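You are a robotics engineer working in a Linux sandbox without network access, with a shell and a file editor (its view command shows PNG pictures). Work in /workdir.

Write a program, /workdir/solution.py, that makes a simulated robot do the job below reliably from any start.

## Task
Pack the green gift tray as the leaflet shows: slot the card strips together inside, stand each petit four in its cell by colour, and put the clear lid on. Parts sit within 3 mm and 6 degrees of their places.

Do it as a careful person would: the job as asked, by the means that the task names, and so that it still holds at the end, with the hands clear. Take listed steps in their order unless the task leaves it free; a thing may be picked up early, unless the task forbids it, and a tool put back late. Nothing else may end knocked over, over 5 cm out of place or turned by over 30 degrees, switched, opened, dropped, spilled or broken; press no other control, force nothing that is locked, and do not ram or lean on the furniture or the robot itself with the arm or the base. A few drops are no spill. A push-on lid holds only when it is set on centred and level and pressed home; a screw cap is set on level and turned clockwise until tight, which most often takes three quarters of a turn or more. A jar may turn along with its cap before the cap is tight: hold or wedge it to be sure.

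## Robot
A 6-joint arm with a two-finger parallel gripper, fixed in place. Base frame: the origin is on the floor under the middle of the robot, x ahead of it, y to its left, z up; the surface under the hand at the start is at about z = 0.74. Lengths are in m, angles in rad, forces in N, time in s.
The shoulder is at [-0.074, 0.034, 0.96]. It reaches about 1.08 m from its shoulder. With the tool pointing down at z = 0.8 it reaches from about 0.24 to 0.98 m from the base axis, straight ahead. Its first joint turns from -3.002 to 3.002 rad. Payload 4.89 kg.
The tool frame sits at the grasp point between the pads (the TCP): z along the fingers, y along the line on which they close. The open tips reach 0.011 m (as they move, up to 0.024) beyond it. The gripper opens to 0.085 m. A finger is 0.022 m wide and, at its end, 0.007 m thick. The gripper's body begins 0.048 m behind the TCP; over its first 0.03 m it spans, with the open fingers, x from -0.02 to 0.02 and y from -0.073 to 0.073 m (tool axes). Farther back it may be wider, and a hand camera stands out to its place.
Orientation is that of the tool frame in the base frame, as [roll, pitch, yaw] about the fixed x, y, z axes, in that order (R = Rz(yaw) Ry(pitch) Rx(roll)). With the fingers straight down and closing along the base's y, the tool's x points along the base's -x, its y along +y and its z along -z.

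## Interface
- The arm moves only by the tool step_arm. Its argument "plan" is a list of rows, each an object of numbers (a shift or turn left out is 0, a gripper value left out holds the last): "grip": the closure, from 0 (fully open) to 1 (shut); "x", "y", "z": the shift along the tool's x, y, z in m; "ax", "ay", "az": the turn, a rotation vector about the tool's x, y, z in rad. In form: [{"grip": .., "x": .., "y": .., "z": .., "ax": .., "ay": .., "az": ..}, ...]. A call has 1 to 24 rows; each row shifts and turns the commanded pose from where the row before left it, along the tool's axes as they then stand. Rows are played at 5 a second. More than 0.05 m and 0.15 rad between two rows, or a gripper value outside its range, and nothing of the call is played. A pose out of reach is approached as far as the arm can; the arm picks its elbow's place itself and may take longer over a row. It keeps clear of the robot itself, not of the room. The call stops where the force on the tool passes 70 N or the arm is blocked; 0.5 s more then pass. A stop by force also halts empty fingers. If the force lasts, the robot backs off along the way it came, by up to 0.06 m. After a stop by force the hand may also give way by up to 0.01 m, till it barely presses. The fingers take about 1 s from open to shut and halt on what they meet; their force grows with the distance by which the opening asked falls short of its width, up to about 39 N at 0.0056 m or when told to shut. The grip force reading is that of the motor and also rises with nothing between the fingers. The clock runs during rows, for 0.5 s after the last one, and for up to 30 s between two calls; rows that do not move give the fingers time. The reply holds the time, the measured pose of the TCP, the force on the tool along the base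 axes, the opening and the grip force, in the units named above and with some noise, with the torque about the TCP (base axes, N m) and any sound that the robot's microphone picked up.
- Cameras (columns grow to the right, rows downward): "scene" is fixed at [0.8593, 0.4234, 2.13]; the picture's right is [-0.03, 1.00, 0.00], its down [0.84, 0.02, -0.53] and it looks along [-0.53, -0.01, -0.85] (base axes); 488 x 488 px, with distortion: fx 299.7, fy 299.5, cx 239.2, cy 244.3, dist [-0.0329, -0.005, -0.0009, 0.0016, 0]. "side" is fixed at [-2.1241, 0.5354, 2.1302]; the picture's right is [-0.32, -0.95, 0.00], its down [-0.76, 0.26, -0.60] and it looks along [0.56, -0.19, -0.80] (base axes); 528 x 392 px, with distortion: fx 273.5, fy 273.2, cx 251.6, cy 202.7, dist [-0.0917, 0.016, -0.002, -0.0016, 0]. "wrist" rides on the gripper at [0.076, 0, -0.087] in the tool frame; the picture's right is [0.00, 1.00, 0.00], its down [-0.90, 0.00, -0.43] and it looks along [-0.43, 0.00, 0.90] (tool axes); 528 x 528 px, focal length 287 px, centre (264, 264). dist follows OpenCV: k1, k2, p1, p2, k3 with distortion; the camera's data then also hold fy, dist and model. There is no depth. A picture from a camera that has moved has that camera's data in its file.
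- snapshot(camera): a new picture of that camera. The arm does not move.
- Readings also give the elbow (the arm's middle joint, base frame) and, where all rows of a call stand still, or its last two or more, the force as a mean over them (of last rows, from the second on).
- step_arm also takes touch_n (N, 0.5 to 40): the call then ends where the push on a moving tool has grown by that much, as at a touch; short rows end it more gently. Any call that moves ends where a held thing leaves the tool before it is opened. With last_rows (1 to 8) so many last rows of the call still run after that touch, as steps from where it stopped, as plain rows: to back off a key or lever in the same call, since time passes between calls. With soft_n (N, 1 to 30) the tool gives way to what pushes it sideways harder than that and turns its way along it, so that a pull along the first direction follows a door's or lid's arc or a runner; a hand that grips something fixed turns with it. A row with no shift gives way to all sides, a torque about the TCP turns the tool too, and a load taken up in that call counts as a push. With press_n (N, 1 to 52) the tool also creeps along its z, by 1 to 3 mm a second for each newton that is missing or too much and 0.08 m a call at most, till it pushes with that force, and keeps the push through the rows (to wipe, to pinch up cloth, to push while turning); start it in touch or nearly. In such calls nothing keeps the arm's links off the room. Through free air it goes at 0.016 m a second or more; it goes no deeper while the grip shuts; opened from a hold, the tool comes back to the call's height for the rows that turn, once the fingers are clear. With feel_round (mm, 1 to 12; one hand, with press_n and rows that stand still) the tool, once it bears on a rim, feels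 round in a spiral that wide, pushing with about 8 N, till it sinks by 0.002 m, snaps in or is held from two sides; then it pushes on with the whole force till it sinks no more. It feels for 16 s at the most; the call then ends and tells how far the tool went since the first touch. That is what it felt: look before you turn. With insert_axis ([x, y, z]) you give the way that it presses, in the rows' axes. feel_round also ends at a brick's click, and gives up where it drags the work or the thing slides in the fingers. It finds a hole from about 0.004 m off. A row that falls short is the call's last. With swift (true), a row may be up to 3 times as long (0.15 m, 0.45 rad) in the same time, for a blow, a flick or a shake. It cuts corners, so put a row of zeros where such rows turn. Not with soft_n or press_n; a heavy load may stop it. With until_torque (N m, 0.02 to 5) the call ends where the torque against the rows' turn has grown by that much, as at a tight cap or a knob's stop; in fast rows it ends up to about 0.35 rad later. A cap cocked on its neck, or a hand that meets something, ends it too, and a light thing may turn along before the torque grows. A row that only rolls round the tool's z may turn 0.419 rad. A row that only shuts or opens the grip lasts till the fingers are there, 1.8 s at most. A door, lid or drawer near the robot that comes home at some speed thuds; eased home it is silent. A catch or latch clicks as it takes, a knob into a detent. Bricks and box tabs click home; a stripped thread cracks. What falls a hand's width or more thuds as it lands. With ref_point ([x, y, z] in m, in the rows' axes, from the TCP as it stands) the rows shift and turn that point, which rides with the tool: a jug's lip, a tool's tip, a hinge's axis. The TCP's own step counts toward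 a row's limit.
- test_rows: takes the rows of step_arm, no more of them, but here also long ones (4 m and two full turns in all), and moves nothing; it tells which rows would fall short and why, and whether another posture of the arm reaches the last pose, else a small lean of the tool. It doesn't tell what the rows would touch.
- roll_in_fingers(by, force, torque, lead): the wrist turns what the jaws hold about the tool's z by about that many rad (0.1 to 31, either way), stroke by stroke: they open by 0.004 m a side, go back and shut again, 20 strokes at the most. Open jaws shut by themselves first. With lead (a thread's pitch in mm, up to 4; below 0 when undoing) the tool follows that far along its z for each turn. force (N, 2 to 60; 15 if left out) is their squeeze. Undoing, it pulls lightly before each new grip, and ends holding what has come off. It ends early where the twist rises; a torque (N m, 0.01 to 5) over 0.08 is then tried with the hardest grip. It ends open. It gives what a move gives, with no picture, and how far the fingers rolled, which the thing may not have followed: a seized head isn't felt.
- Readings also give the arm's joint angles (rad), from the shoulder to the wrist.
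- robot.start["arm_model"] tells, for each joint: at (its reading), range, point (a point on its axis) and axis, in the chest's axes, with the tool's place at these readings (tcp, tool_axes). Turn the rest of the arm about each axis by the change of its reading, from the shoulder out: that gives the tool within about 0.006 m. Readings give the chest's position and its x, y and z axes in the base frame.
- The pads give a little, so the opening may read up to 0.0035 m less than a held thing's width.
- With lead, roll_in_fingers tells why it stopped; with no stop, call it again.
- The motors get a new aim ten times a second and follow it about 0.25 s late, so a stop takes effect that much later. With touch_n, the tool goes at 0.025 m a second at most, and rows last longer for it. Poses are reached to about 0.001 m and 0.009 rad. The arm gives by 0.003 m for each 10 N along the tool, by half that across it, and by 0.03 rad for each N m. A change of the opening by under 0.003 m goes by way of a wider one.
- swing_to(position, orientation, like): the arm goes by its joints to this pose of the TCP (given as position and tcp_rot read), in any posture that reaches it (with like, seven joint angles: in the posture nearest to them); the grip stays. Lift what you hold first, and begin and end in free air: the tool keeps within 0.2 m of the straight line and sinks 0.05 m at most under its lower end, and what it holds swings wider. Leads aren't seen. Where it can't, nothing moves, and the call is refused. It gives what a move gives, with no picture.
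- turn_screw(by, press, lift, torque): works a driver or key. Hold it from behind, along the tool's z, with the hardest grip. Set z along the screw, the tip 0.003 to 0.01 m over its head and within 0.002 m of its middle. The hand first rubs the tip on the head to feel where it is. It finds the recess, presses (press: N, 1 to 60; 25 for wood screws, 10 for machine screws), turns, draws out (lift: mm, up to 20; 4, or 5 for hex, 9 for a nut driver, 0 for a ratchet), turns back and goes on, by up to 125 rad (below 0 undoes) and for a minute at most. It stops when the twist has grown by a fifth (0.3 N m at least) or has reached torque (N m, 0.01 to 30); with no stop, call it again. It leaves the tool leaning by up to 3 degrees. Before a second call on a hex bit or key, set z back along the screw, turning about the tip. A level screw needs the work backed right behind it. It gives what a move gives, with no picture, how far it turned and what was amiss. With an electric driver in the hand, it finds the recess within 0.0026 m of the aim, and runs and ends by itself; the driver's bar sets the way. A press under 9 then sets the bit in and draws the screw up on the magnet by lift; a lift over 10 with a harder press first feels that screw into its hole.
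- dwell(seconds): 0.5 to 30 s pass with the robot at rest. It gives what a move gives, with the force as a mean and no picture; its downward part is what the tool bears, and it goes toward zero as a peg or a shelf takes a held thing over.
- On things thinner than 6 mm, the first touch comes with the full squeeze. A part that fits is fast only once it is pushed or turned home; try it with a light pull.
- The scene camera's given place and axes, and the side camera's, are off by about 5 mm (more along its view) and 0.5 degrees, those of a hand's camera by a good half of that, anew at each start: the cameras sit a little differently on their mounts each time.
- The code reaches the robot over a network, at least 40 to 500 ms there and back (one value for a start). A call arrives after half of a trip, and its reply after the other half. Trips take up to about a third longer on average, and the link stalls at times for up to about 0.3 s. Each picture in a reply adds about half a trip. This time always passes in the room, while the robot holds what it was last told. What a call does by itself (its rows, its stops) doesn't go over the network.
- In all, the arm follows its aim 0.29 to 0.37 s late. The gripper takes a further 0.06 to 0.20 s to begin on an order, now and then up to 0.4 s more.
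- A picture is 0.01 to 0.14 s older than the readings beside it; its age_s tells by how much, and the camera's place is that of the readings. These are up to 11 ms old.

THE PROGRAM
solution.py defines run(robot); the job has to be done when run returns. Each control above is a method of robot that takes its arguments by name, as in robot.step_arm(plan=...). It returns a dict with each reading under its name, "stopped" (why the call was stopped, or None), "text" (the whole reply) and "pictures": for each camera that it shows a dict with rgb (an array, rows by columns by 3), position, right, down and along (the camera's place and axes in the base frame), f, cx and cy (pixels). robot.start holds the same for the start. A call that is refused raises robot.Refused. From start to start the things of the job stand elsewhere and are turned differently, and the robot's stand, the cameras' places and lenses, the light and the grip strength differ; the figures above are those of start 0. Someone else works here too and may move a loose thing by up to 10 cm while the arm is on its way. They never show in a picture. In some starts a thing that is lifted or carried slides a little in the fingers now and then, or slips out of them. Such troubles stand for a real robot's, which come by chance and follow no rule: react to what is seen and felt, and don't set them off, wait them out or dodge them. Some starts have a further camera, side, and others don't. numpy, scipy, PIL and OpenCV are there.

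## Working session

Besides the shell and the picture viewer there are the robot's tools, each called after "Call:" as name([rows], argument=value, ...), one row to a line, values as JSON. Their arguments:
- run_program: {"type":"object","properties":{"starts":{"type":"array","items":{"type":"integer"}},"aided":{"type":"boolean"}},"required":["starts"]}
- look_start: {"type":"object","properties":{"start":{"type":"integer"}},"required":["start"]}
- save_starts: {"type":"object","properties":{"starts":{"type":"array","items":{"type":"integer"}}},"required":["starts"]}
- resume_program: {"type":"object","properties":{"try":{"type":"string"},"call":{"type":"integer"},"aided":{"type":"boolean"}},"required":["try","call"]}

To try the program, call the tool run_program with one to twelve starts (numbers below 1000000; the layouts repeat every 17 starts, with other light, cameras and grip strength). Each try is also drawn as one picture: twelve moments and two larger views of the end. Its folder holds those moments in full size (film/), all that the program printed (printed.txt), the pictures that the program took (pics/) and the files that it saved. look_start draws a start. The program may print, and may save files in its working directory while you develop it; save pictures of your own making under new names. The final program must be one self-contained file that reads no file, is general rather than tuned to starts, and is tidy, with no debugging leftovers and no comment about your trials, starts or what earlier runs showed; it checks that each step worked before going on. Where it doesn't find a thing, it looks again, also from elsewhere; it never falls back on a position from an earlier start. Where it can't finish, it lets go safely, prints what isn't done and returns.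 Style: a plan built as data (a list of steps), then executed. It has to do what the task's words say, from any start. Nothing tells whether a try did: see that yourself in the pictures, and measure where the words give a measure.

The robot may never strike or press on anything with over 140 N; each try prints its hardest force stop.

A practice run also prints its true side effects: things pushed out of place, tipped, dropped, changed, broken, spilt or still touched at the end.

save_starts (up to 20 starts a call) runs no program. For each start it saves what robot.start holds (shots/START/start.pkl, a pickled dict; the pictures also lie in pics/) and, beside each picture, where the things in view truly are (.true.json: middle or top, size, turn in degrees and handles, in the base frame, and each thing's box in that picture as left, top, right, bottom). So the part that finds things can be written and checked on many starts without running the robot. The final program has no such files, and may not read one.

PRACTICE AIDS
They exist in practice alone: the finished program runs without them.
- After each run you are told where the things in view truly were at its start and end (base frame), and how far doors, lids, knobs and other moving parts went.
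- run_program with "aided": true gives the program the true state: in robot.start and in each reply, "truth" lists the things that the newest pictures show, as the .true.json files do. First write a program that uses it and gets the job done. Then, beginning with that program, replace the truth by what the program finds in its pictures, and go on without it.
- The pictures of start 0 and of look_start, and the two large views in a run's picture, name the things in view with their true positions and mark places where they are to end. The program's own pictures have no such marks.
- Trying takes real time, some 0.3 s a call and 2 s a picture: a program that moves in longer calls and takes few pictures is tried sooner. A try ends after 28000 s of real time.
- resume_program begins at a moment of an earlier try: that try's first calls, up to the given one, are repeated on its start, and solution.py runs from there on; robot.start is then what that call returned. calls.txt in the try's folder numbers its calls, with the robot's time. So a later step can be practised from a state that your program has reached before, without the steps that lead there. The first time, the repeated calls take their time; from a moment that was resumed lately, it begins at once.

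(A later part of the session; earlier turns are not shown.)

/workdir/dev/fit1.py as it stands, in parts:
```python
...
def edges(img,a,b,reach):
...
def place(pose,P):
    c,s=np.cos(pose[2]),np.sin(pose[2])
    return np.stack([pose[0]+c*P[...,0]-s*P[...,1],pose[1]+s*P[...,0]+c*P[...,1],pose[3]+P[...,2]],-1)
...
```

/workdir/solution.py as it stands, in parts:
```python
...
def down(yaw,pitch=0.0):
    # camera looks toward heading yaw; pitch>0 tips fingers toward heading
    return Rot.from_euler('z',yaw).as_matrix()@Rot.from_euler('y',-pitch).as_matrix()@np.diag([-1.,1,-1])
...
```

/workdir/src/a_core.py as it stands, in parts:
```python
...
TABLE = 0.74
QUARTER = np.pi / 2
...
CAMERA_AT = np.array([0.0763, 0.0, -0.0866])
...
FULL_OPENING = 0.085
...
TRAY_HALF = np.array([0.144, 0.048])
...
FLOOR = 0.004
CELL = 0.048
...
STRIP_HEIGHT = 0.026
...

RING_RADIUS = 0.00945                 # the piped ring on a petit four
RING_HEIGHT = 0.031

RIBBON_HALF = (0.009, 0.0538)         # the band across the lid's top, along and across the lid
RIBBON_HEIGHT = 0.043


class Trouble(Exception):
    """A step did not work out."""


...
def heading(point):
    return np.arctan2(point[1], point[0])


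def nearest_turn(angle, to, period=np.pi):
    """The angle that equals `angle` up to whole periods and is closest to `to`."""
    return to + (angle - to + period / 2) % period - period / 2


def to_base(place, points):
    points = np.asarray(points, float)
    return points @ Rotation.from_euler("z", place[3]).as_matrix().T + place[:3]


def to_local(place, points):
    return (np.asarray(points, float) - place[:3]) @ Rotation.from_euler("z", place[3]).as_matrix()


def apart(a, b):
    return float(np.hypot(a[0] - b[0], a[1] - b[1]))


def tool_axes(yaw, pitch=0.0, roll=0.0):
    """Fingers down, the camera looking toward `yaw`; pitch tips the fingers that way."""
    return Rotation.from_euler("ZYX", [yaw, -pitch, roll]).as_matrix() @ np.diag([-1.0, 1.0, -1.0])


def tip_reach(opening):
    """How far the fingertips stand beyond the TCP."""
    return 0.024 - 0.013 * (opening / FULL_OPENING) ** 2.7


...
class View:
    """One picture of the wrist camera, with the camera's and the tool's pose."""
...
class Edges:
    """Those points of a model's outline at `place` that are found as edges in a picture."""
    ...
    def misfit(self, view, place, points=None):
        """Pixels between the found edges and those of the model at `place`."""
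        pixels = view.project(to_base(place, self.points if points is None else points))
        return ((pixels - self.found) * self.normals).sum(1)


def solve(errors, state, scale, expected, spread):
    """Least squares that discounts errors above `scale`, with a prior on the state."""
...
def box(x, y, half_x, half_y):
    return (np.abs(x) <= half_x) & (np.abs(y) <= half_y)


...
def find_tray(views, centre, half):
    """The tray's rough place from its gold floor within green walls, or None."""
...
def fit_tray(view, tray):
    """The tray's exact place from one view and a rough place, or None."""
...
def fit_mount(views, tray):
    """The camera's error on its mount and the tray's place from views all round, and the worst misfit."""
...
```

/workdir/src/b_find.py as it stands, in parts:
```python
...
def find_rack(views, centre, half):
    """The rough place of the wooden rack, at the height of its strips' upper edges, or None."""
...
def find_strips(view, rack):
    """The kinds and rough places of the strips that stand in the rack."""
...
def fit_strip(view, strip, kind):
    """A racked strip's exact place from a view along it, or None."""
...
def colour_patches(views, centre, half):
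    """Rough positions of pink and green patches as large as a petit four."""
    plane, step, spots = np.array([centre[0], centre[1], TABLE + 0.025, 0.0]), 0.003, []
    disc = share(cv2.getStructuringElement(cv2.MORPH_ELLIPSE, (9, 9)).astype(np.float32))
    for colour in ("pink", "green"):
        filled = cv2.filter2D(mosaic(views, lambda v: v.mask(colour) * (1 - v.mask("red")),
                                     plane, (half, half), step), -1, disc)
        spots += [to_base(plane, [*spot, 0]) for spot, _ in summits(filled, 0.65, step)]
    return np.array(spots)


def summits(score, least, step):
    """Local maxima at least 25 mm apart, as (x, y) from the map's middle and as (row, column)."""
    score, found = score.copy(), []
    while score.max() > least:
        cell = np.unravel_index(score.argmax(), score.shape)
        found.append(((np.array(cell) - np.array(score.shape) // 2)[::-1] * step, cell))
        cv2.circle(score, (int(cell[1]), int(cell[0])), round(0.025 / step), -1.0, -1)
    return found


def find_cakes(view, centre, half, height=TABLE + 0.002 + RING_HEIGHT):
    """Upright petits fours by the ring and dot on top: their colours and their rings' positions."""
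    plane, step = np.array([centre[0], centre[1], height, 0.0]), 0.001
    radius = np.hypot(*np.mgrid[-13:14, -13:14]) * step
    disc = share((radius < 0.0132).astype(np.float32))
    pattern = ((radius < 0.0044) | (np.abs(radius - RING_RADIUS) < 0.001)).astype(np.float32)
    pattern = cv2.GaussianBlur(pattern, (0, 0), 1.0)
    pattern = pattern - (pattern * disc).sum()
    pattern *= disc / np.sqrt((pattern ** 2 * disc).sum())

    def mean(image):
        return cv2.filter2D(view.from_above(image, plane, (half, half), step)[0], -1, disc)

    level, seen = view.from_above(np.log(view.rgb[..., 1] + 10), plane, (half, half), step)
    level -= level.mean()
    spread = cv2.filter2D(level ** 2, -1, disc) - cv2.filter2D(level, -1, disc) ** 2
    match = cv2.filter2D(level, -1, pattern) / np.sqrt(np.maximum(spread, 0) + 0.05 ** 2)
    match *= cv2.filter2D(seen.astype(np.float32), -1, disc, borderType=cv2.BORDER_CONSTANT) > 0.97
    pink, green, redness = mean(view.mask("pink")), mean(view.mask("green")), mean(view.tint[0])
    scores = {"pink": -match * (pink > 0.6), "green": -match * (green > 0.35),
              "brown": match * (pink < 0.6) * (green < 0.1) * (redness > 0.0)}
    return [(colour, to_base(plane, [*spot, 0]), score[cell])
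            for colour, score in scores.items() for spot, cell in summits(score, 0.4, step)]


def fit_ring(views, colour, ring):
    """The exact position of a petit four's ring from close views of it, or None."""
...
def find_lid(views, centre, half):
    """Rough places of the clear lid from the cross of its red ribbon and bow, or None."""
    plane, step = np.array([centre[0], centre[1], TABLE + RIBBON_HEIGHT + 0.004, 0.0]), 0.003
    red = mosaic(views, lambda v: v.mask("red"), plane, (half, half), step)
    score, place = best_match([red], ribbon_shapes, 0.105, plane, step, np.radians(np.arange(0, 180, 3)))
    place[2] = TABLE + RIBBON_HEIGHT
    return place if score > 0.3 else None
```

View /workdir/v/a.png

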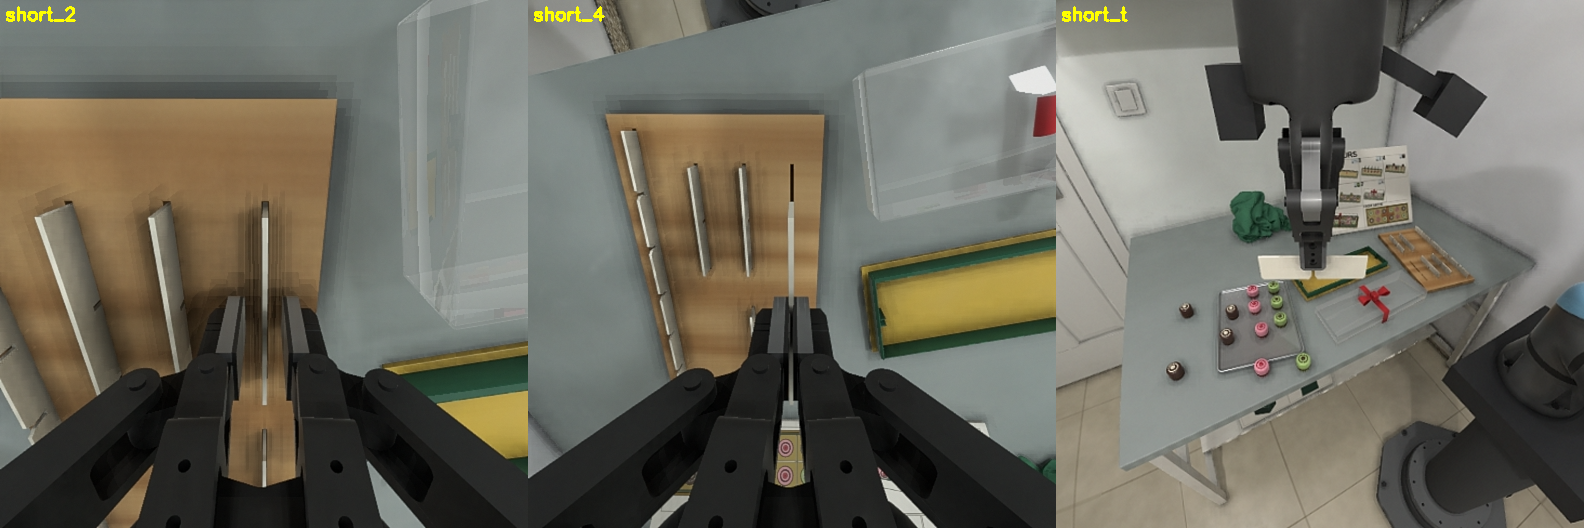

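```bash
cd /workdir && sed -i 's/RIBBON_HALF = (0.009, 0.0538)/RIBBON_HALF = (0.009, 0.0533)/; s/^RIBBON_HEIGHT = 0.043$/RIBBON_HEIGHT = 0.0434/' src/a_core.py && python3 - <<'E'
p='src/b_find.py'; s=open(p).read()
s=s.replace('''    place[2] = TABLE + RIBBON_HEIGHT
    return place if score > 0.3 else None
''','''    place[2:] = TABLE + RIBBON_HEIGHT, nearest_turn(place[3], heading(place) - QUARTER)
    return place if score > 0.3 else None


def fit_lid(views, lid, height_spread=1e-4):
    """The lid's exact place from the edges of the band across its top, or None."""
    points, tangents, rising = [], [], []
    for side in (-1, 1):
        for y in np.r_[-49:-28:2, 29:50:2] / 1000:
            points.append([side * RIBBON_HALF[0], y, 0])
            tangents.append([0, 1, 0])
            rising.append([-side, 0, 0])
        for x in np.linspace(-0.006, 0.006, 9):
            points.append([x, side * RIBBON_HALF[1], 0])
            tangents.append([1, 0, 0])
            rising.append([0, -side, 0])
    model = [np.array(part, float) for part in (points, tangents, rising)]
    start = lid
    for reach in (8, 5, 3, 2):
        matches = [Edges(v, v.rgb[..., 0] - v.rgb[..., 1], lid, *model, reach) for v in views]
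        if min(len(edges.points) for edges in matches) < 30:
            return None

        def errors(q):
            return np.concatenate([edges.misfit(v, q) for v, edges in zip(views, matches)])

        lid = solve(errors, lid, reach / 5, start, [0.02, 0.02, height_spread, 0.2])
    return lid if np.mean(np.abs(errors(lid)) < 1) * len(errors(lid)) > 45 * len(views) else None
''')
s=s.replace('''    return [(colour, to_base(plane, [*spot, 0]), score[cell])
            for colour, score in scores.items() for spot, cell in summits(score, 0.4, step)]''','''    return [(colour, to_base(plane, [*spot, 0]))
            for colour, score in scores.items() for spot in summits(score, 0.4, step)]''')
s=s.replace("for spot, _ in summits(filled, 0.65, step)]","for spot in summits(filled, 0.65, step)]")
s=s.replace('''as (x, y) from the map's middle and as (row, column)."""''','''as (x, y) from the map's middle, the highest first."""''')
s=s.replace("found.append(((np.array(cell) - np.array(score.shape) // 2)[::-1] * step, cell))","found.append((np.array(cell) - np.array(score.shape) // 2)[::-1] * step)")
open(p,'w').write(s)
E
cat > src/c_arm.py <<'E'


# ---------------------------------------------------------------- the arm

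def pose_at(position, height, yaw, pitch=0.0, ahead=0.0):
    """A tool pose [x, y, z, yaw, pitch, roll], `ahead` of a position along the tool's heading."""
    return np.array([position[0] + ahead * np.cos(yaw), position[1] + ahead * np.sin(yaw),
                     height, yaw, pitch, 0.0])


def raised(pose, by):
    return pose + [0, 0, by, 0, 0, 0]


class Arm:
    """Moves the tool by absolute poses, grips, and looks through the wrist camera."""

    def __init__(self, robot):
        self.robot, self.reading = robot, robot.start
        self.pivot = np.array(robot.start["arm_model"]["point"][0][:2])
        self.aim = np.zeros(6)
        self.aim = self.pose
        self.offset = (robot.start["pictures"]["wrist"]["position"]
                       - tool_axes(*self.aim[3:]) @ CAMERA_AT - self.aim[:3])
        self.mount = np.zeros(6)

    @property
    def pose(self):
        axes = Rotation.from_euler("xyz", self.reading["tcp_rot"]).as_matrix() @ tool_axes(0).T
        yaw, pitch, roll = Rotation.from_matrix(axes).as_euler("ZYX")
        return np.array([*self.reading["position"], nearest_turn(yaw, self.aim[3], 2 * np.pi), -pitch, roll])

    @property
    def opening(self):
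        return self.reading["gripper_width"]

    def polar(self, point):
        """Distance and bearing from the first joint's axis."""
        return apart(point, self.pivot), heading(np.subtract(point[:2], self.pivot))

    def way_to(self, goal, stride):
        """Poses from the present aim to the goal, swinging round the first joint's axis."""
        start, end = (np.r_[self.polar(pose), pose[2:]] for pose in (self.aim, goal))
        change = end - start
        length = np.linalg.norm(change[:3] * [1, max(start[0], end[0]), 1])
        count = int(np.ceil(max(length / stride, np.abs(change[3:]).sum() / 0.13, 1)))
        return [np.r_[self.pivot + p[0] * np.array([np.cos(p[1]), np.sin(p[1])]), p[2:]]
                for p in np.linspace(start, end, count + 1)[1:]]

    def follow(self, poses, **options):
        """Play rows through the poses; tells whether the arm got to the last one unstopped."""
        for first in range(0, len(poses), 24):
            rows = []
            for pose in poses[first:first + 24]:
                axes = tool_axes(*self.aim[3:])
                turn = Rotation.from_matrix(axes.T @ tool_axes(*pose[3:])).as_rotvec()
                change = np.r_[(pose[:3] - self.aim[:3]) @ axes, turn]
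                rows.append(dict(zip(("x", "y", "z", "ax", "ay", "az"), change.tolist())))
                self.aim = pose
            self.reading = self.robot.step_arm(plan=rows, **options)
            if self.reading["stopped"] or "out of reach" in self.reading["text"]:
                self.aim = self.pose
                return False
        return True

    def move(self, goal, stride=0.04, exact=False):
        """Go through free air to a pose, and correct what is left over."""
        shift, turn = (0.0006, 0.007) if exact else (0.004, 0.02)
        for _ in range(3):
            if not self.follow(self.way_to(goal, stride) + [goal] * 2):
                raise Trouble(f"the arm stopped short ({self.reading['stopped'] or 'out of reach'})")
            error = self.pose - goal
            off = np.abs(error) > np.repeat([shift, turn], 3)
            if not off.any():
                return
            self.aim = goal + error * off

    def travel(self, goal, stride=0.04, exact=False):
        """Like move, but up first, then across above everything on the table, then down."""
        if apart(self.aim, goal) > 0.02 or abs(self.aim[3] - goal[3]) > 0.1:
            corners = [np.r_[pose[:2], max(pose[2], TRAVEL_HEIGHT), pose[3:]] for pose in (self.aim, goal)]
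            for corner in corners:
                if np.abs(corner - self.aim).max() > 0.002 and np.abs(corner - goal).max() > 0.002:
                    self.follow(self.way_to(corner, stride) + [corner])
        self.move(goal, stride, exact)

    def feel(self, height, force, stride=0.003):
        """Go straight down to a height, or till the push grows by `force`; tells whether it did."""
        goal = np.r_[self.aim[:2], height, self.aim[3:]]
        if self.follow(self.way_to(goal, stride), touch_n=force):
            return False
        self.aim = np.r_[goal[:2], self.aim[2], goal[3:]]
        return True

    def grip(self, opening):
        closure = float(np.clip(1 - opening / FULL_OPENING, 0, 1))
        self.reading = self.robot.step_arm(plan=[{"grip": closure}, {"z": 0.0}, {"z": 0.0}])

    def look(self):
        picture = self.robot.snapshot(camera="wrist")["pictures"]["wrist"]
        return View(picture, self.opening, self.offset, self.mount)
E
cat > src/d_job.py <<'E'


# ---------------------------------------------------------------- the job

def clearance(centre, yaw, cakes, boxes):
    """The room between the open fingers round a petit four and the things near it."""
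    x, y = np.meshgrid([-0.011, 0, 0.011], [-0.035, -0.024, 0.024, 0.035])
    outline = to_base(np.r_[centre, yaw], np.stack([x.ravel(), y.ravel(), 0 * x.ravel()], 1))
    room = [np.hypot(*(outline - other)[:, :2].T).min() - CAKE_WIDTH / 2 for other in cakes]
    room += [(np.abs(to_local(place, outline)[:, :2]) - half).max(1).min() for place, half in boxes]
    return min(room, default=1.0)


class Job:
    """What is known of the table, and the steps that pack the tray."""

    def __init__(self, robot):
        self.arm = Arm(robot)
        self.tray = self.rack = self.lid = None
        self.cakes = []

    # ------------------------------------------------------------ looking

    def survey(self):
        """Look over the table from high up, for the rough places of everything."""
        arm, views = self.arm, []
        arm.move(np.r_[arm.aim[:2], max(arm.aim[2], 1.0), arm.aim[3:]])
        for bearing in np.radians([85, 47, 12]):
            arm.travel(pose_at(arm.pivot, 1.18, bearing, 0.1, ahead=0.5))
            views.append(arm.look())
        self.tray = find_tray(views, TABLE_MIDDLE, 0.7)
        self.rack = find_rack(views, TABLE_MIDDLE, 0.7)
        self.lid = find_lid(views, TABLE_MIDDLE, 0.7)
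        self.cakes = []
        patches = colour_patches(views, TABLE_MIDDLE, 0.7)
        for view in views[:2]:
            self.note_cakes(find_cakes(view, np.median(patches, 0), 0.45), 0.03)
        log('survey', self.tray, self.rack, self.lid, [(c, mm(p)) for c, p in self.cakes])  #DBG

    def note_cakes(self, found, same=0.02):
        for colour, ring in found:
            self.cakes = [cake for cake in self.cakes if apart(cake[1], ring) > same] + [(colour, ring)]

    def see_tray(self, view):
        """Bring the tray's place up to date from a view; tells whether it stands where it stood."""
        tray = fit_tray(view, self.tray)
        if tray is None:
            rough = find_tray([view], self.tray, 0.33)
            if rough is None:
                raise Trouble("the tray is not in view")
            rough[3] = nearest_turn(rough[3], self.tray[3])
            tray = fit_tray(view, rough)
            self.tray = rough if tray is None else tray
            log('TRAY MOVED', self.tray)  #DBG
            return False
        log('tray', mm(tray - self.tray))  #DBG
        stayed = apart(tray, self.tray) < 0.003 and abs(tray[3] - self.tray[3]) < 0.03
        self.tray = tray
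        return stayed

    def calibrate(self):
        """Find how the camera sits on its mount from views all round the tray."""
        arm, views = self.arm, []
        arm.travel(pose_at(self.tray, 1.05, self.tray[3] + QUARTER))
        self.see_tray(arm.look())
        for ahead, height, turn, pitch in CALIBRATION_VIEWS:
            arm.travel(pose_at(self.tray, height, self.tray[3] + QUARTER * (1 + turn), pitch, ahead))
            views.append(arm.look())
        mount, tray, worst = fit_mount(views, self.tray)
        log('mount', mm(mount), mm(tray), worst)  #DBG
        if worst > 0.8:
            raise Trouble("the views of the tray do not agree")
        arm.mount, self.tray = mount, np.r_[tray[:2], TABLE, tray[3]]

    # ------------------------------------------------------------ the strips

    def slot_strip(self, kind, x):
        arm = self.arm
        arm.travel(pose_at(self.rack, 1.0, self.rack[3]))
        arm.grip(0.016)
        view = arm.look()
        self.rack = find_rack([view], self.rack, 0.33)
        strips = [place for k, place in find_strips(view, self.rack) if k == kind]
        log('strips', len(strips))  #DBG
        strip = min(strips, key=lambda place: arm.polar(place)[0])
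        arm.travel(pose_at(strip, 0.97 if kind == "long" else 0.86, strip[3]))
        strip = fit_strip(arm.look(), strip, kind)
        if strip is None:
            raise Trouble("the strip is not clearly seen")
        log('strip', mm(strip))  #DBG
        arm.travel(pose_at(strip, 0.81, strip[3]), exact=True)
        if arm.feel(0.786, 3, 0.005):
            raise Trouble("the fingers met something")
        arm.look()  #DBG
        arm.grip(0)
        arm.look()  #DBG
        arm.move(raised(arm.aim, 0.02), 0.005)
        arm.move(raised(arm.aim, 0.06), 0.02)
        arm.look()  #DBG
        yaw = self.tray[3] + (0 if kind == "long" else QUARTER)
        arm.travel(pose_at(to_base(self.tray, [x, 0, 0]), 0.97 if kind == "long" else 0.88, yaw), 0.03)
        self.see_tray(arm.look())
        yaw = self.tray[3] + (0 if kind == "long" else QUARTER)
        arm.travel(pose_at(to_base(self.tray, [x, 0, 0]), 0.816, yaw), 0.02, exact=True)
        arm.look()  #DBG
        for z in np.arange(0.812, 0.778, -0.004):  #DBG
            if arm.feel(z, 8, 0.002): break  #DBG
        arm.follow([arm.aim] * 3)  #DBG
        arm.look()  #DBG
        arm.grip(0.016)
        arm.move(raised(arm.aim, 0.04), 0.01)
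        arm.travel(pose_at(self.tray, 0.97, self.tray[3] + QUARTER))
        self.see_tray(arm.look())

    # ------------------------------------------------------------ the petits fours

    def stand_cake(self, colour, x, y):
        arm = self.arm
        loose = [ring for c, ring in self.cakes if c == colour
                 and not box(*to_local(self.tray, ring)[:2], *TRAY_HALF)]
        if not loose:
            raise Trouble(f"no {colour} petit four is known")
        ring = min(loose, key=lambda ring: arm.polar(ring)[0])
        distance, bearing = arm.polar(ring)
        pitch = float(np.arcsin(max(distance - 0.89, 0) / 0.26))
        arm.travel(pose_at(ring, 0.92, bearing, pitch, -0.1 * np.tan(pitch) - max(min(distance - 0.86, 0.03), 0)))
        arm.grip(0.046)
        high = arm.look()
        found = find_cakes(high, ring, 0.15)
        self.cakes = [cake for cake in self.cakes if apart(cake[1], ring) > 0.02]
        self.note_cakes(found)
        ring = min((r for c, r in found if c == colour), key=lambda r: apart(r, ring))
        others = [r for c, r in self.cakes if apart(r, ring) > 0.02]
        boxes = [(self.lid, LID_HALF), (self.tray, TRAY_HALF + 0.003)]
        turns = np.radians(np.arange(-90, 91, 5)) if pitch == 0 else [0]
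        yaw = bearing + max(turns, key=lambda t: min(clearance(ring, bearing + t, others, boxes), 0.01) - 0.001 * abs(t))
        log('cake', colour, mm(ring), 'pitch', pitch, 'turn', yaw - bearing, clearance(ring, yaw, others, boxes))  #DBG
        arm.travel(pose_at(ring, 0.83, yaw, pitch))
        low = arm.look()
        log('single', mm(fit_ring([high], colour, ring)), mm(fit_ring([low], colour, ring)))  #DBG
        ring = fit_ring([high, low], colour, ring)
        log('ring', mm(ring))  #DBG
        if ring is None:
            raise Trouble("the petit four is not clearly seen")
        foot = ring - [0, 0, RING_HEIGHT]
        foot[2] = TABLE if foot[2] < TABLE + 0.0022 else TABLE + 0.004  #DBG
        depth = TEST_DEPTH[round(x / CELL + 2.5)]  #DBG
        reach = tip_reach(CAKE_WIDTH)
        grasp = pose_at(foot, foot[2] + depth + reach * np.cos(pitch), yaw, pitch, -reach * np.sin(pitch))
        arm.move(raised(grasp, 0.02), exact=True)
        if arm.feel(grasp[2], 2, 0.005):
            raise Trouble("the fingers met something")
        arm.grip(CAKE_WIDTH - 0.004)
        log('depth', depth, 'width', arm.opening)  #DBG
        held = to_local(np.r_[arm.pose[:4]], ring)
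        self.cakes = [cake for cake in self.cakes if apart(cake[1], ring) > 0.02]
        arm.move(raised(grasp, 0.02), 0.005)
        cell = to_base(self.tray, [x, y, FLOOR])
        arm.travel(pose_at(cell, 0.87, self.tray[3] + QUARTER, pitch, -held[0]), 0.03)
        view = arm.look()
        self.see_tray(view)
        here = np.r_[view.tcp, arm.pose[3]]
        seen = fit_ring([view], colour, to_base(here, held))
        log('held', mm(held), mm(None if seen is None else to_local(here, seen)))  #DBG
        if seen is not None:
            held = to_local(here, seen)
        cell = to_base(self.tray, [x, y, FLOOR])
        yaw = self.tray[3] + QUARTER
        goal = pose_at(cell - to_base(np.r_[0, 0, 0, yaw], held), 0.81, yaw, pitch)
        arm.travel(goal, 0.02, exact=True)
        touched = arm.feel(TABLE + FLOOR + STRIP_HEIGHT + 0.001 + reach * np.cos(pitch) + 0.011 * np.sin(pitch), 2, 0.004)
        view = arm.look()  #DBG
        seen = fit_ring([view], colour, to_base(np.r_[view.tcp, arm.pose[3]], held))  #DBG
        log('release', touched, mm(None if seen is None else to_local(self.tray, seen) - [x, y, 0]))  #DBG
        arm.grip(0.04)
        arm.move(np.r_[arm.aim[:2], 0.87, arm.aim[3:]], 0.015)
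        view = arm.look()
        self.see_tray(view)
        seen = fit_ring([view], colour, cell + [0, 0, RING_HEIGHT])
        log('RESULT', colour, depth, mm(None if seen is None else to_local(self.tray, seen) - [x, y, 0]))  #DBG

    # ------------------------------------------------------------ the lid

    def close_lid(self):
        arm = self.arm
        arm.travel(pose_at(self.lid, 0.97, self.lid[3]))
        arm.grip(0.036)
        view = arm.look()
        self.lid = find_lid([view], self.lid, 0.25)
        arm.travel(pose_at(self.lid, 0.87, self.lid[3]))
        lid = fit_lid([arm.look()], self.lid)
        log('lid', mm(self.lid), mm(lid))  #DBG
        grasp = pose_at(lid, 0.786 + tip_reach(0.02), lid[3])
        arm.travel(raised(grasp, 0.025), exact=True)
        if arm.feel(grasp[2], 3, 0.005):
            raise Trouble("the fingers met something")
        arm.grip(0)
        held = to_local(arm.pose[:4], lid[:3])
        view = arm.look()  #DBG
        log('gripped', mm(held), mm(fit_lid([view], lid, 0.005)))  #DBG
        arm.move(raised(grasp, 0.02), 0.005)
        arm.move(raised(grasp, 0.07), 0.02)
        yaw = nearest_turn(self.tray[3], lid[3])
        arm.travel(pose_at(self.tray, 0.97, yaw), 0.03)
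        view = arm.look()
        self.see_tray(view)
        here = np.r_[view.tcp, arm.pose[3]]
        seen = fit_lid([view], np.r_[to_base(here, held), here[3]], 0.005)
        log('held', mm(None if seen is None else np.r_[to_local(here, seen[:3]), seen[3] - here[3]]))  #DBG
        yaw = nearest_turn(self.tray[3], lid[3])
        arm.travel(pose_at(self.tray, grasp[2] + 0.04, yaw), 0.02, exact=True)
        arm.look()  #DBG
        for z in np.arange(grasp[2] + 0.03, grasp[2] - 0.01, -0.002):  #DBG
            arm.feel(z, 30, 0.002)  #DBG
            if arm.reading['force'][2] > 35: break  #DBG
        arm.look()  #DBG
        arm.grip(0.036)
        arm.move(raised(arm.aim, 0.06), 0.015)
        view = arm.look()
        log('lid end', mm(fit_lid([view], np.r_[self.tray[:2], lid[2], yaw], 0.005)), mm(self.tray))  #DBG
        arm.travel(pose_at(self.tray, 1.0, self.tray[3] + QUARTER))
        arm.look()  #DBG


def make_plan():
    """The steps in the leaflet's order, as (what it achieves, method, arguments)."""
    plan = [("look over the table", Job.survey, ()),
            ("check the camera against the tray", Job.calibrate, ()),
            ("stand the long strip in the tray", Job.slot_strip, ("long", 0.0))]
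    plan += [(f"slot short strip {k + 3} onto it", Job.slot_strip, ("short", k * CELL)) for k in (0, -2, 2, -1, 1)]
    plan += [(f"stand a {colour} petit four in row {row + 1}, cell {k + 1}", Job.stand_cake,
              (colour, (k - 2.5) * CELL, y))
             for colour in ("brown", "pink", "green")
             for row, (y, colours) in enumerate(LEAFLET.items())
             for k in range(len(colours)) if colours[k] == colour]
    return plan + [("put the lid on", Job.close_lid, ())]


def run(robot):
    robot = Recorder(robot)  #DBG
    job = Job(robot)
    for what, step, arguments in make_plan():
        log('====', what)  #DBG
        for attempt in range(2):
            try:
                step(job, *arguments)
                break
            except Exception as trouble:
                import traceback; log(traceback.format_exc())  #DBG
                print(what, repr(trouble))
                job.arm.move(np.r_[job.arm.aim[:2], 1.0, job.arm.aim[3:]])
                job.survey()
E
cat > src/z_dev.py <<'E'


TEST_DEPTH = [0.020, 0.022, 0.024, 0.026, 0.023, 0.025]


def mm(v):
    return None if v is None else np.round(np.asarray(v, float) * 1000, 1).tolist()


def log(*a):
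    with open('log.txt', 'a') as f:
        print(*a, file=f)


class Recorder:
    def __init__(s, robot):
        s.r, s.start, s.n, s.Refused = robot, robot.start, 0, robot.Refused
        import pickle
        pickle.dump({k: v for k, v in robot.start.items() if k != 'pictures'}, open('start.pkl', 'wb'))

    def __getattr__(s, name):
        def call(**k):
            s.n += 1
            r = getattr(s.r, name)(**k)
            if name == 'snapshot':
                log('  #%d pic %03d' % (s.n, s.n + 1))
            elif 'position' in r:
                extra = r['text'].split('\n')
                extra = [l for l in extra if not any(l.startswith(x) for x in ('clock', 'position', 'tcp_rot', 'force', 'torque', 'gripper_width', 'grasp_force', 'joint angles', 'elbow', 'chest'))]
                o = {a: b for a, b in k.items() if a != 'plan'}
                log('  #%d t%.1f n%d' % (s.n, r['clock'], len(k.get('plan', []))), o or '', mm(r['position']), r['tcp_rot'], 'F', r['force'], 'T', r['torque'], 'w', r['gripper_width'], r['grasp_force'], ' '.join(extra)[:200])
            return r
        return call
E
python3 - <<'E'
p='/workdir/src/a_core.py'; s=open(p).read()
s=s.replace('''RING_RADIUS = 0.00945 ''','''CAKE_WIDTH = 0.033
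RING_RADIUS = 0.00945 ''')
s=s.replace('''RIBBON_HALF = (0.009''','''LID_HALF = np.array([0.151, 0.055])
RIBBON_HALF = (0.009''')
s=s.replace('''

class Trouble(Exception):''','''
# The leaflet: the colours along each row of cells, by the row's y in the tray.
LEAFLET = {0.02425: ("green", "pink", "brown", "green", "pink", "brown"),
           -0.02425: ("brown", "pink", "green", "brown", "pink", "green")}

TABLE_MIDDLE = (0.35, 0.35)
TRAVEL_HEIGHT = 0.87

# Views of the tray for checking the camera: (ahead of its middle, height, quarter turns, pitch).
CALIBRATION_VIEWS = [(0.09, 0.82, -1, 0), (0, 0.91, -1, 0), (0, 1.05, 0, 0), (-0.1, 0.87, 0, 0.35),
                     (0.02, 0.88, 0, -0.35), (0, 0.91, 1, 0), (0.09, 0.82, 1, 0)]


class Trouble(Exception):''')
open(p,'w').write(s)
E
cat > build.sh <<'E'
#!/bin/bash
# dev build by default; "final" strips the logging
cd /workdir
if [ "$1" = final ]; then cat src/[a-y]_*.py | grep -v '#DBG' > solution.py; else cat src/*.py > solution.py; fi
python3 -m py_compile solution.py && wc -l solution.py; rm -rf __pycache__
E
chmod +x build.sh; ./build.sh
```

```text
901 solution.py
```

Call:
run_program(starts=[4,9])

```text
start 4: the program ran to its end; ended at 1044 s after 608 calls; force stops 0; side effects: none; picture: runs/009_start4/film.png
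truly, at the start (base frame, m): green gift tray middle [0.373, 0.581, 0.752], turned -44.0 degrees; long card strip middle [0.605, 0.294, 0.759], turned 50.0 degrees; short card strip middle [0.465, 0.321, 0.759], turned 50.0 degrees; short card strip middle [0.495, 0.295, 0.759], turned 50.0 degrees; short card strip middle [0.526, 0.27, 0.759], turned 50.0 degrees; short card strip middle [0.555, 0.428, 0.759], turned 50.0 degrees; short card strip middle [0.585, 0.403, 0.759], turned 50.0 degrees; brown chocolate petit four middle [-0.1, 0.772, 0.757], turned 150.0 degrees; pink raspberry petit four middle [-0.007, 0.638, 0.757], turned 131.0 degrees; green pistachio petit four middle [0.075, 0.549, 0.757], turned 2.0 degrees; brown chocolate petit four middle [-0.035, 0.838, 0.757], turned -37.0 degrees; pink raspberry petit four middle [0.095, 0.718, 0.761], turned -45.0 degrees; green pistachio petit four middle [0.138, 0.675, 0.761], turned -45.0 degrees; green pistachio petit four middle [0.18, 0.718, 0.761], turned -45.0 degrees; pink raspberry petit four middle [0.138, 0.76, 0.761], turned -45.0 degrees; brown chocolate petit four middle [0.095, 0.803, 0.761], turned -45.0 degrees
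truly, at the end (base frame, m): green gift tray middle [0.375, 0.583, 0.752], turned -45.0 degrees; long card strip middle [0.375, 0.582, 0.757], turned -44.0 degrees; short card strip middle [0.307, 0.649, 0.757], turned 29.0 degrees; short card strip middle [0.443, 0.515, 0.757], turned 46.0 degrees; short card strip middle [0.341, 0.616, 0.757], turned 31.0 degrees; short card strip middle [0.409, 0.549, 0.757], turned 46.0 degrees; brown chocolate petit four middle [0.376, 0.616, 0.761], turned 92.0 degrees; pink raspberry petit four middle [0.354, 0.645, 0.76], turned 31.0 degrees; green pistachio petit four middle [0.242, 0.693, 0.756], turned -117.0 degrees; brown chocolate petit four middle [0.312, 0.674, 0.76], turned -146.0 degrees; pink raspberry petit four middle [0.263, 0.651, 0.76], turned -46.0 degrees; green pistachio petit four middle [0.409, 0.584, 0.761], turned -84.0 degrees; green pistachio petit four middle [0.34, 0.584, 0.761], turned -81.0 degrees; pink raspberry petit four middle [0.443, 0.549, 0.761], turned -86.0 degrees; brown chocolate petit four middle [0.477, 0.516, 0.761], turned -89.0 degrees; green pistachio petit four middle [0.442, 0.482, 0.761], turned -78.0 degrees
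slot short strip 2 onto it Trouble('the arm stopped short (stopped in row 7: the held thing left the tool; the commanded pose is now the measured one)')
stand a brown petit four in row 1, cell 6 Trouble('the arm stopped short (stopped in row 16: the held thing left the tool; the commanded pose is now the measured one)')
stand a brown petit four in row 2, cell 1 Trouble('no brown petit four is known')
stand a brown petit four in row 2, cell 1 Trouble('no brown petit four is known')
stand a brown petit four in row 2, cell 4 Trouble('no brown petit four is known')
stand a brown petit four in row 2, cell 4 Trouble('no brown petit four is known')
stand a pink petit four in row 1, cell 5 Trouble('the arm stopped short (stopped in row 10: the held thing left the tool; the commanded pose is now the measured one)')
stand a pink petit four in row 2, cell 5 Trouble('no pink petit four is known')
stand a pink petit four in row 2, cell 5 Trouble('no pink petit four is known')

start 9: the program ran to its end; ended at 1024 s after 565 calls; force stops 0; side effects: none; picture: runs/009_start9/film.png
truly, at the start (base frame, m): green gift tray middle [0.428, 0.435, 0.752], turned 128.0 degrees; long card strip middle [0.642, 0.133, 0.759], turned 38.0 degrees; short card strip middle [0.509, 0.188, 0.759], turned 38.0 degrees; short card strip middle [0.534, 0.157, 0.759], turned 38.0 degrees; short card strip middle [0.559, 0.125, 0.759], turned 38.0 degrees; short card strip middle [0.619, 0.275, 0.759], turned 38.0 degrees; short card strip middle [0.644, 0.243, 0.759], turned 38.0 degrees; brown chocolate petit four middle [0.021, 0.537, 0.757], turned -21.0 degrees; pink raspberry petit four middle [0.066, 0.465, 0.757], turned 29.0 degrees; green pistachio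 petit four middle [0.151, 0.503, 0.761], turned -75.0 degrees; brown chocolate petit four middle [0.005, 0.71, 0.757], turned -101.0 degrees; pink raspberry petit four middle [0.166, 0.576, 0.761], turned -45.0 degrees; green pistachio petit four middle [0.209, 0.534, 0.761], turned -45.0 degrees; green pistachio petit four middle [0.251, 0.576, 0.761], turned -45.0 degrees; pink raspberry petit four middle [0.209, 0.619, 0.761], turned -45.0 degrees; brown chocolate petit four middle [0.07, 0.793, 0.757], turned 33.0 degrees
truly, at the end (base frame, m): green gift tray middle [0.428, 0.436, 0.752], turned 128.0 degrees; long card strip middle [0.645, 0.13, 0.767], turned 38.0 degrees; short card strip middle [0.359, 0.525, 0.745], turned 38.0 degrees; short card strip middle [0.486, 0.361, 0.757], turned 38.0 degrees; short card strip middle [0.408, 0.463, 0.745], turned 38.0 degrees; short card strip middle [0.456, 0.4, 0.757], turned 38.0 degrees; brown chocolate petit four middle [0.021, 0.537, 0.757], turned -21.0 degrees; pink raspberry petit four middle [0.404, 0.509, 0.761], turned -22.0 degrees; green pistachio petit four middle [0.375, 0.546, 0.763], turned -116.0 degrees; brown chocolate petit four middle [0.005, 0.71, 0.757], turned -101.0 degrees; pink raspberry petit four middle [0.491, 0.394, 0.761], turned -98.0 degrees; green pistachio petit four middle [0.461, 0.431, 0.761], turned -79.0 degrees; green pistachio petit four middle [0.394, 0.44, 0.763], turned -78.0 degrees; pink raspberry petit four middle [0.364, 0.478, 0.761], turned -84.0 degrees; brown chocolate petit four middle [0.07, 0.793, 0.757], turned 33.0 degrees; green pistachio petit four middle [0.482, 0.327, 0.761], turned -76.0 degrees
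stand the long strip in the tray Trouble('the arm stopped short (stopped in row 6: the held thing left the tool; the commanded pose is now the measured one)')
stand the long strip in the tray ValueError('min() iterable argument is empty')
stand a brown petit four in row 1, cell 3 ValueError('min() iterable argument is empty')
stand a brown petit four in row 1, cell 3 ValueError('min() iterable argument is empty')
stand a brown petit four in row 1, cell 6 ValueError('min() iterable argument is empty')
stand a brown petit four in row 1, cell 6 ValueError('min() iterable argument is empty')
stand a brown petit four in row 2, cell 1 ValueError('min() iterable argument is empty')
stand a brown petit four in row 2, cell 1 ValueError('min() iterable argument is empty')
stand a brown petit four in row 2, cell 4 ValueError('min() iterable argument is empty')
stand a brown petit four in row 2, cell 4 ValueError('min() iterable argument is empty')
```

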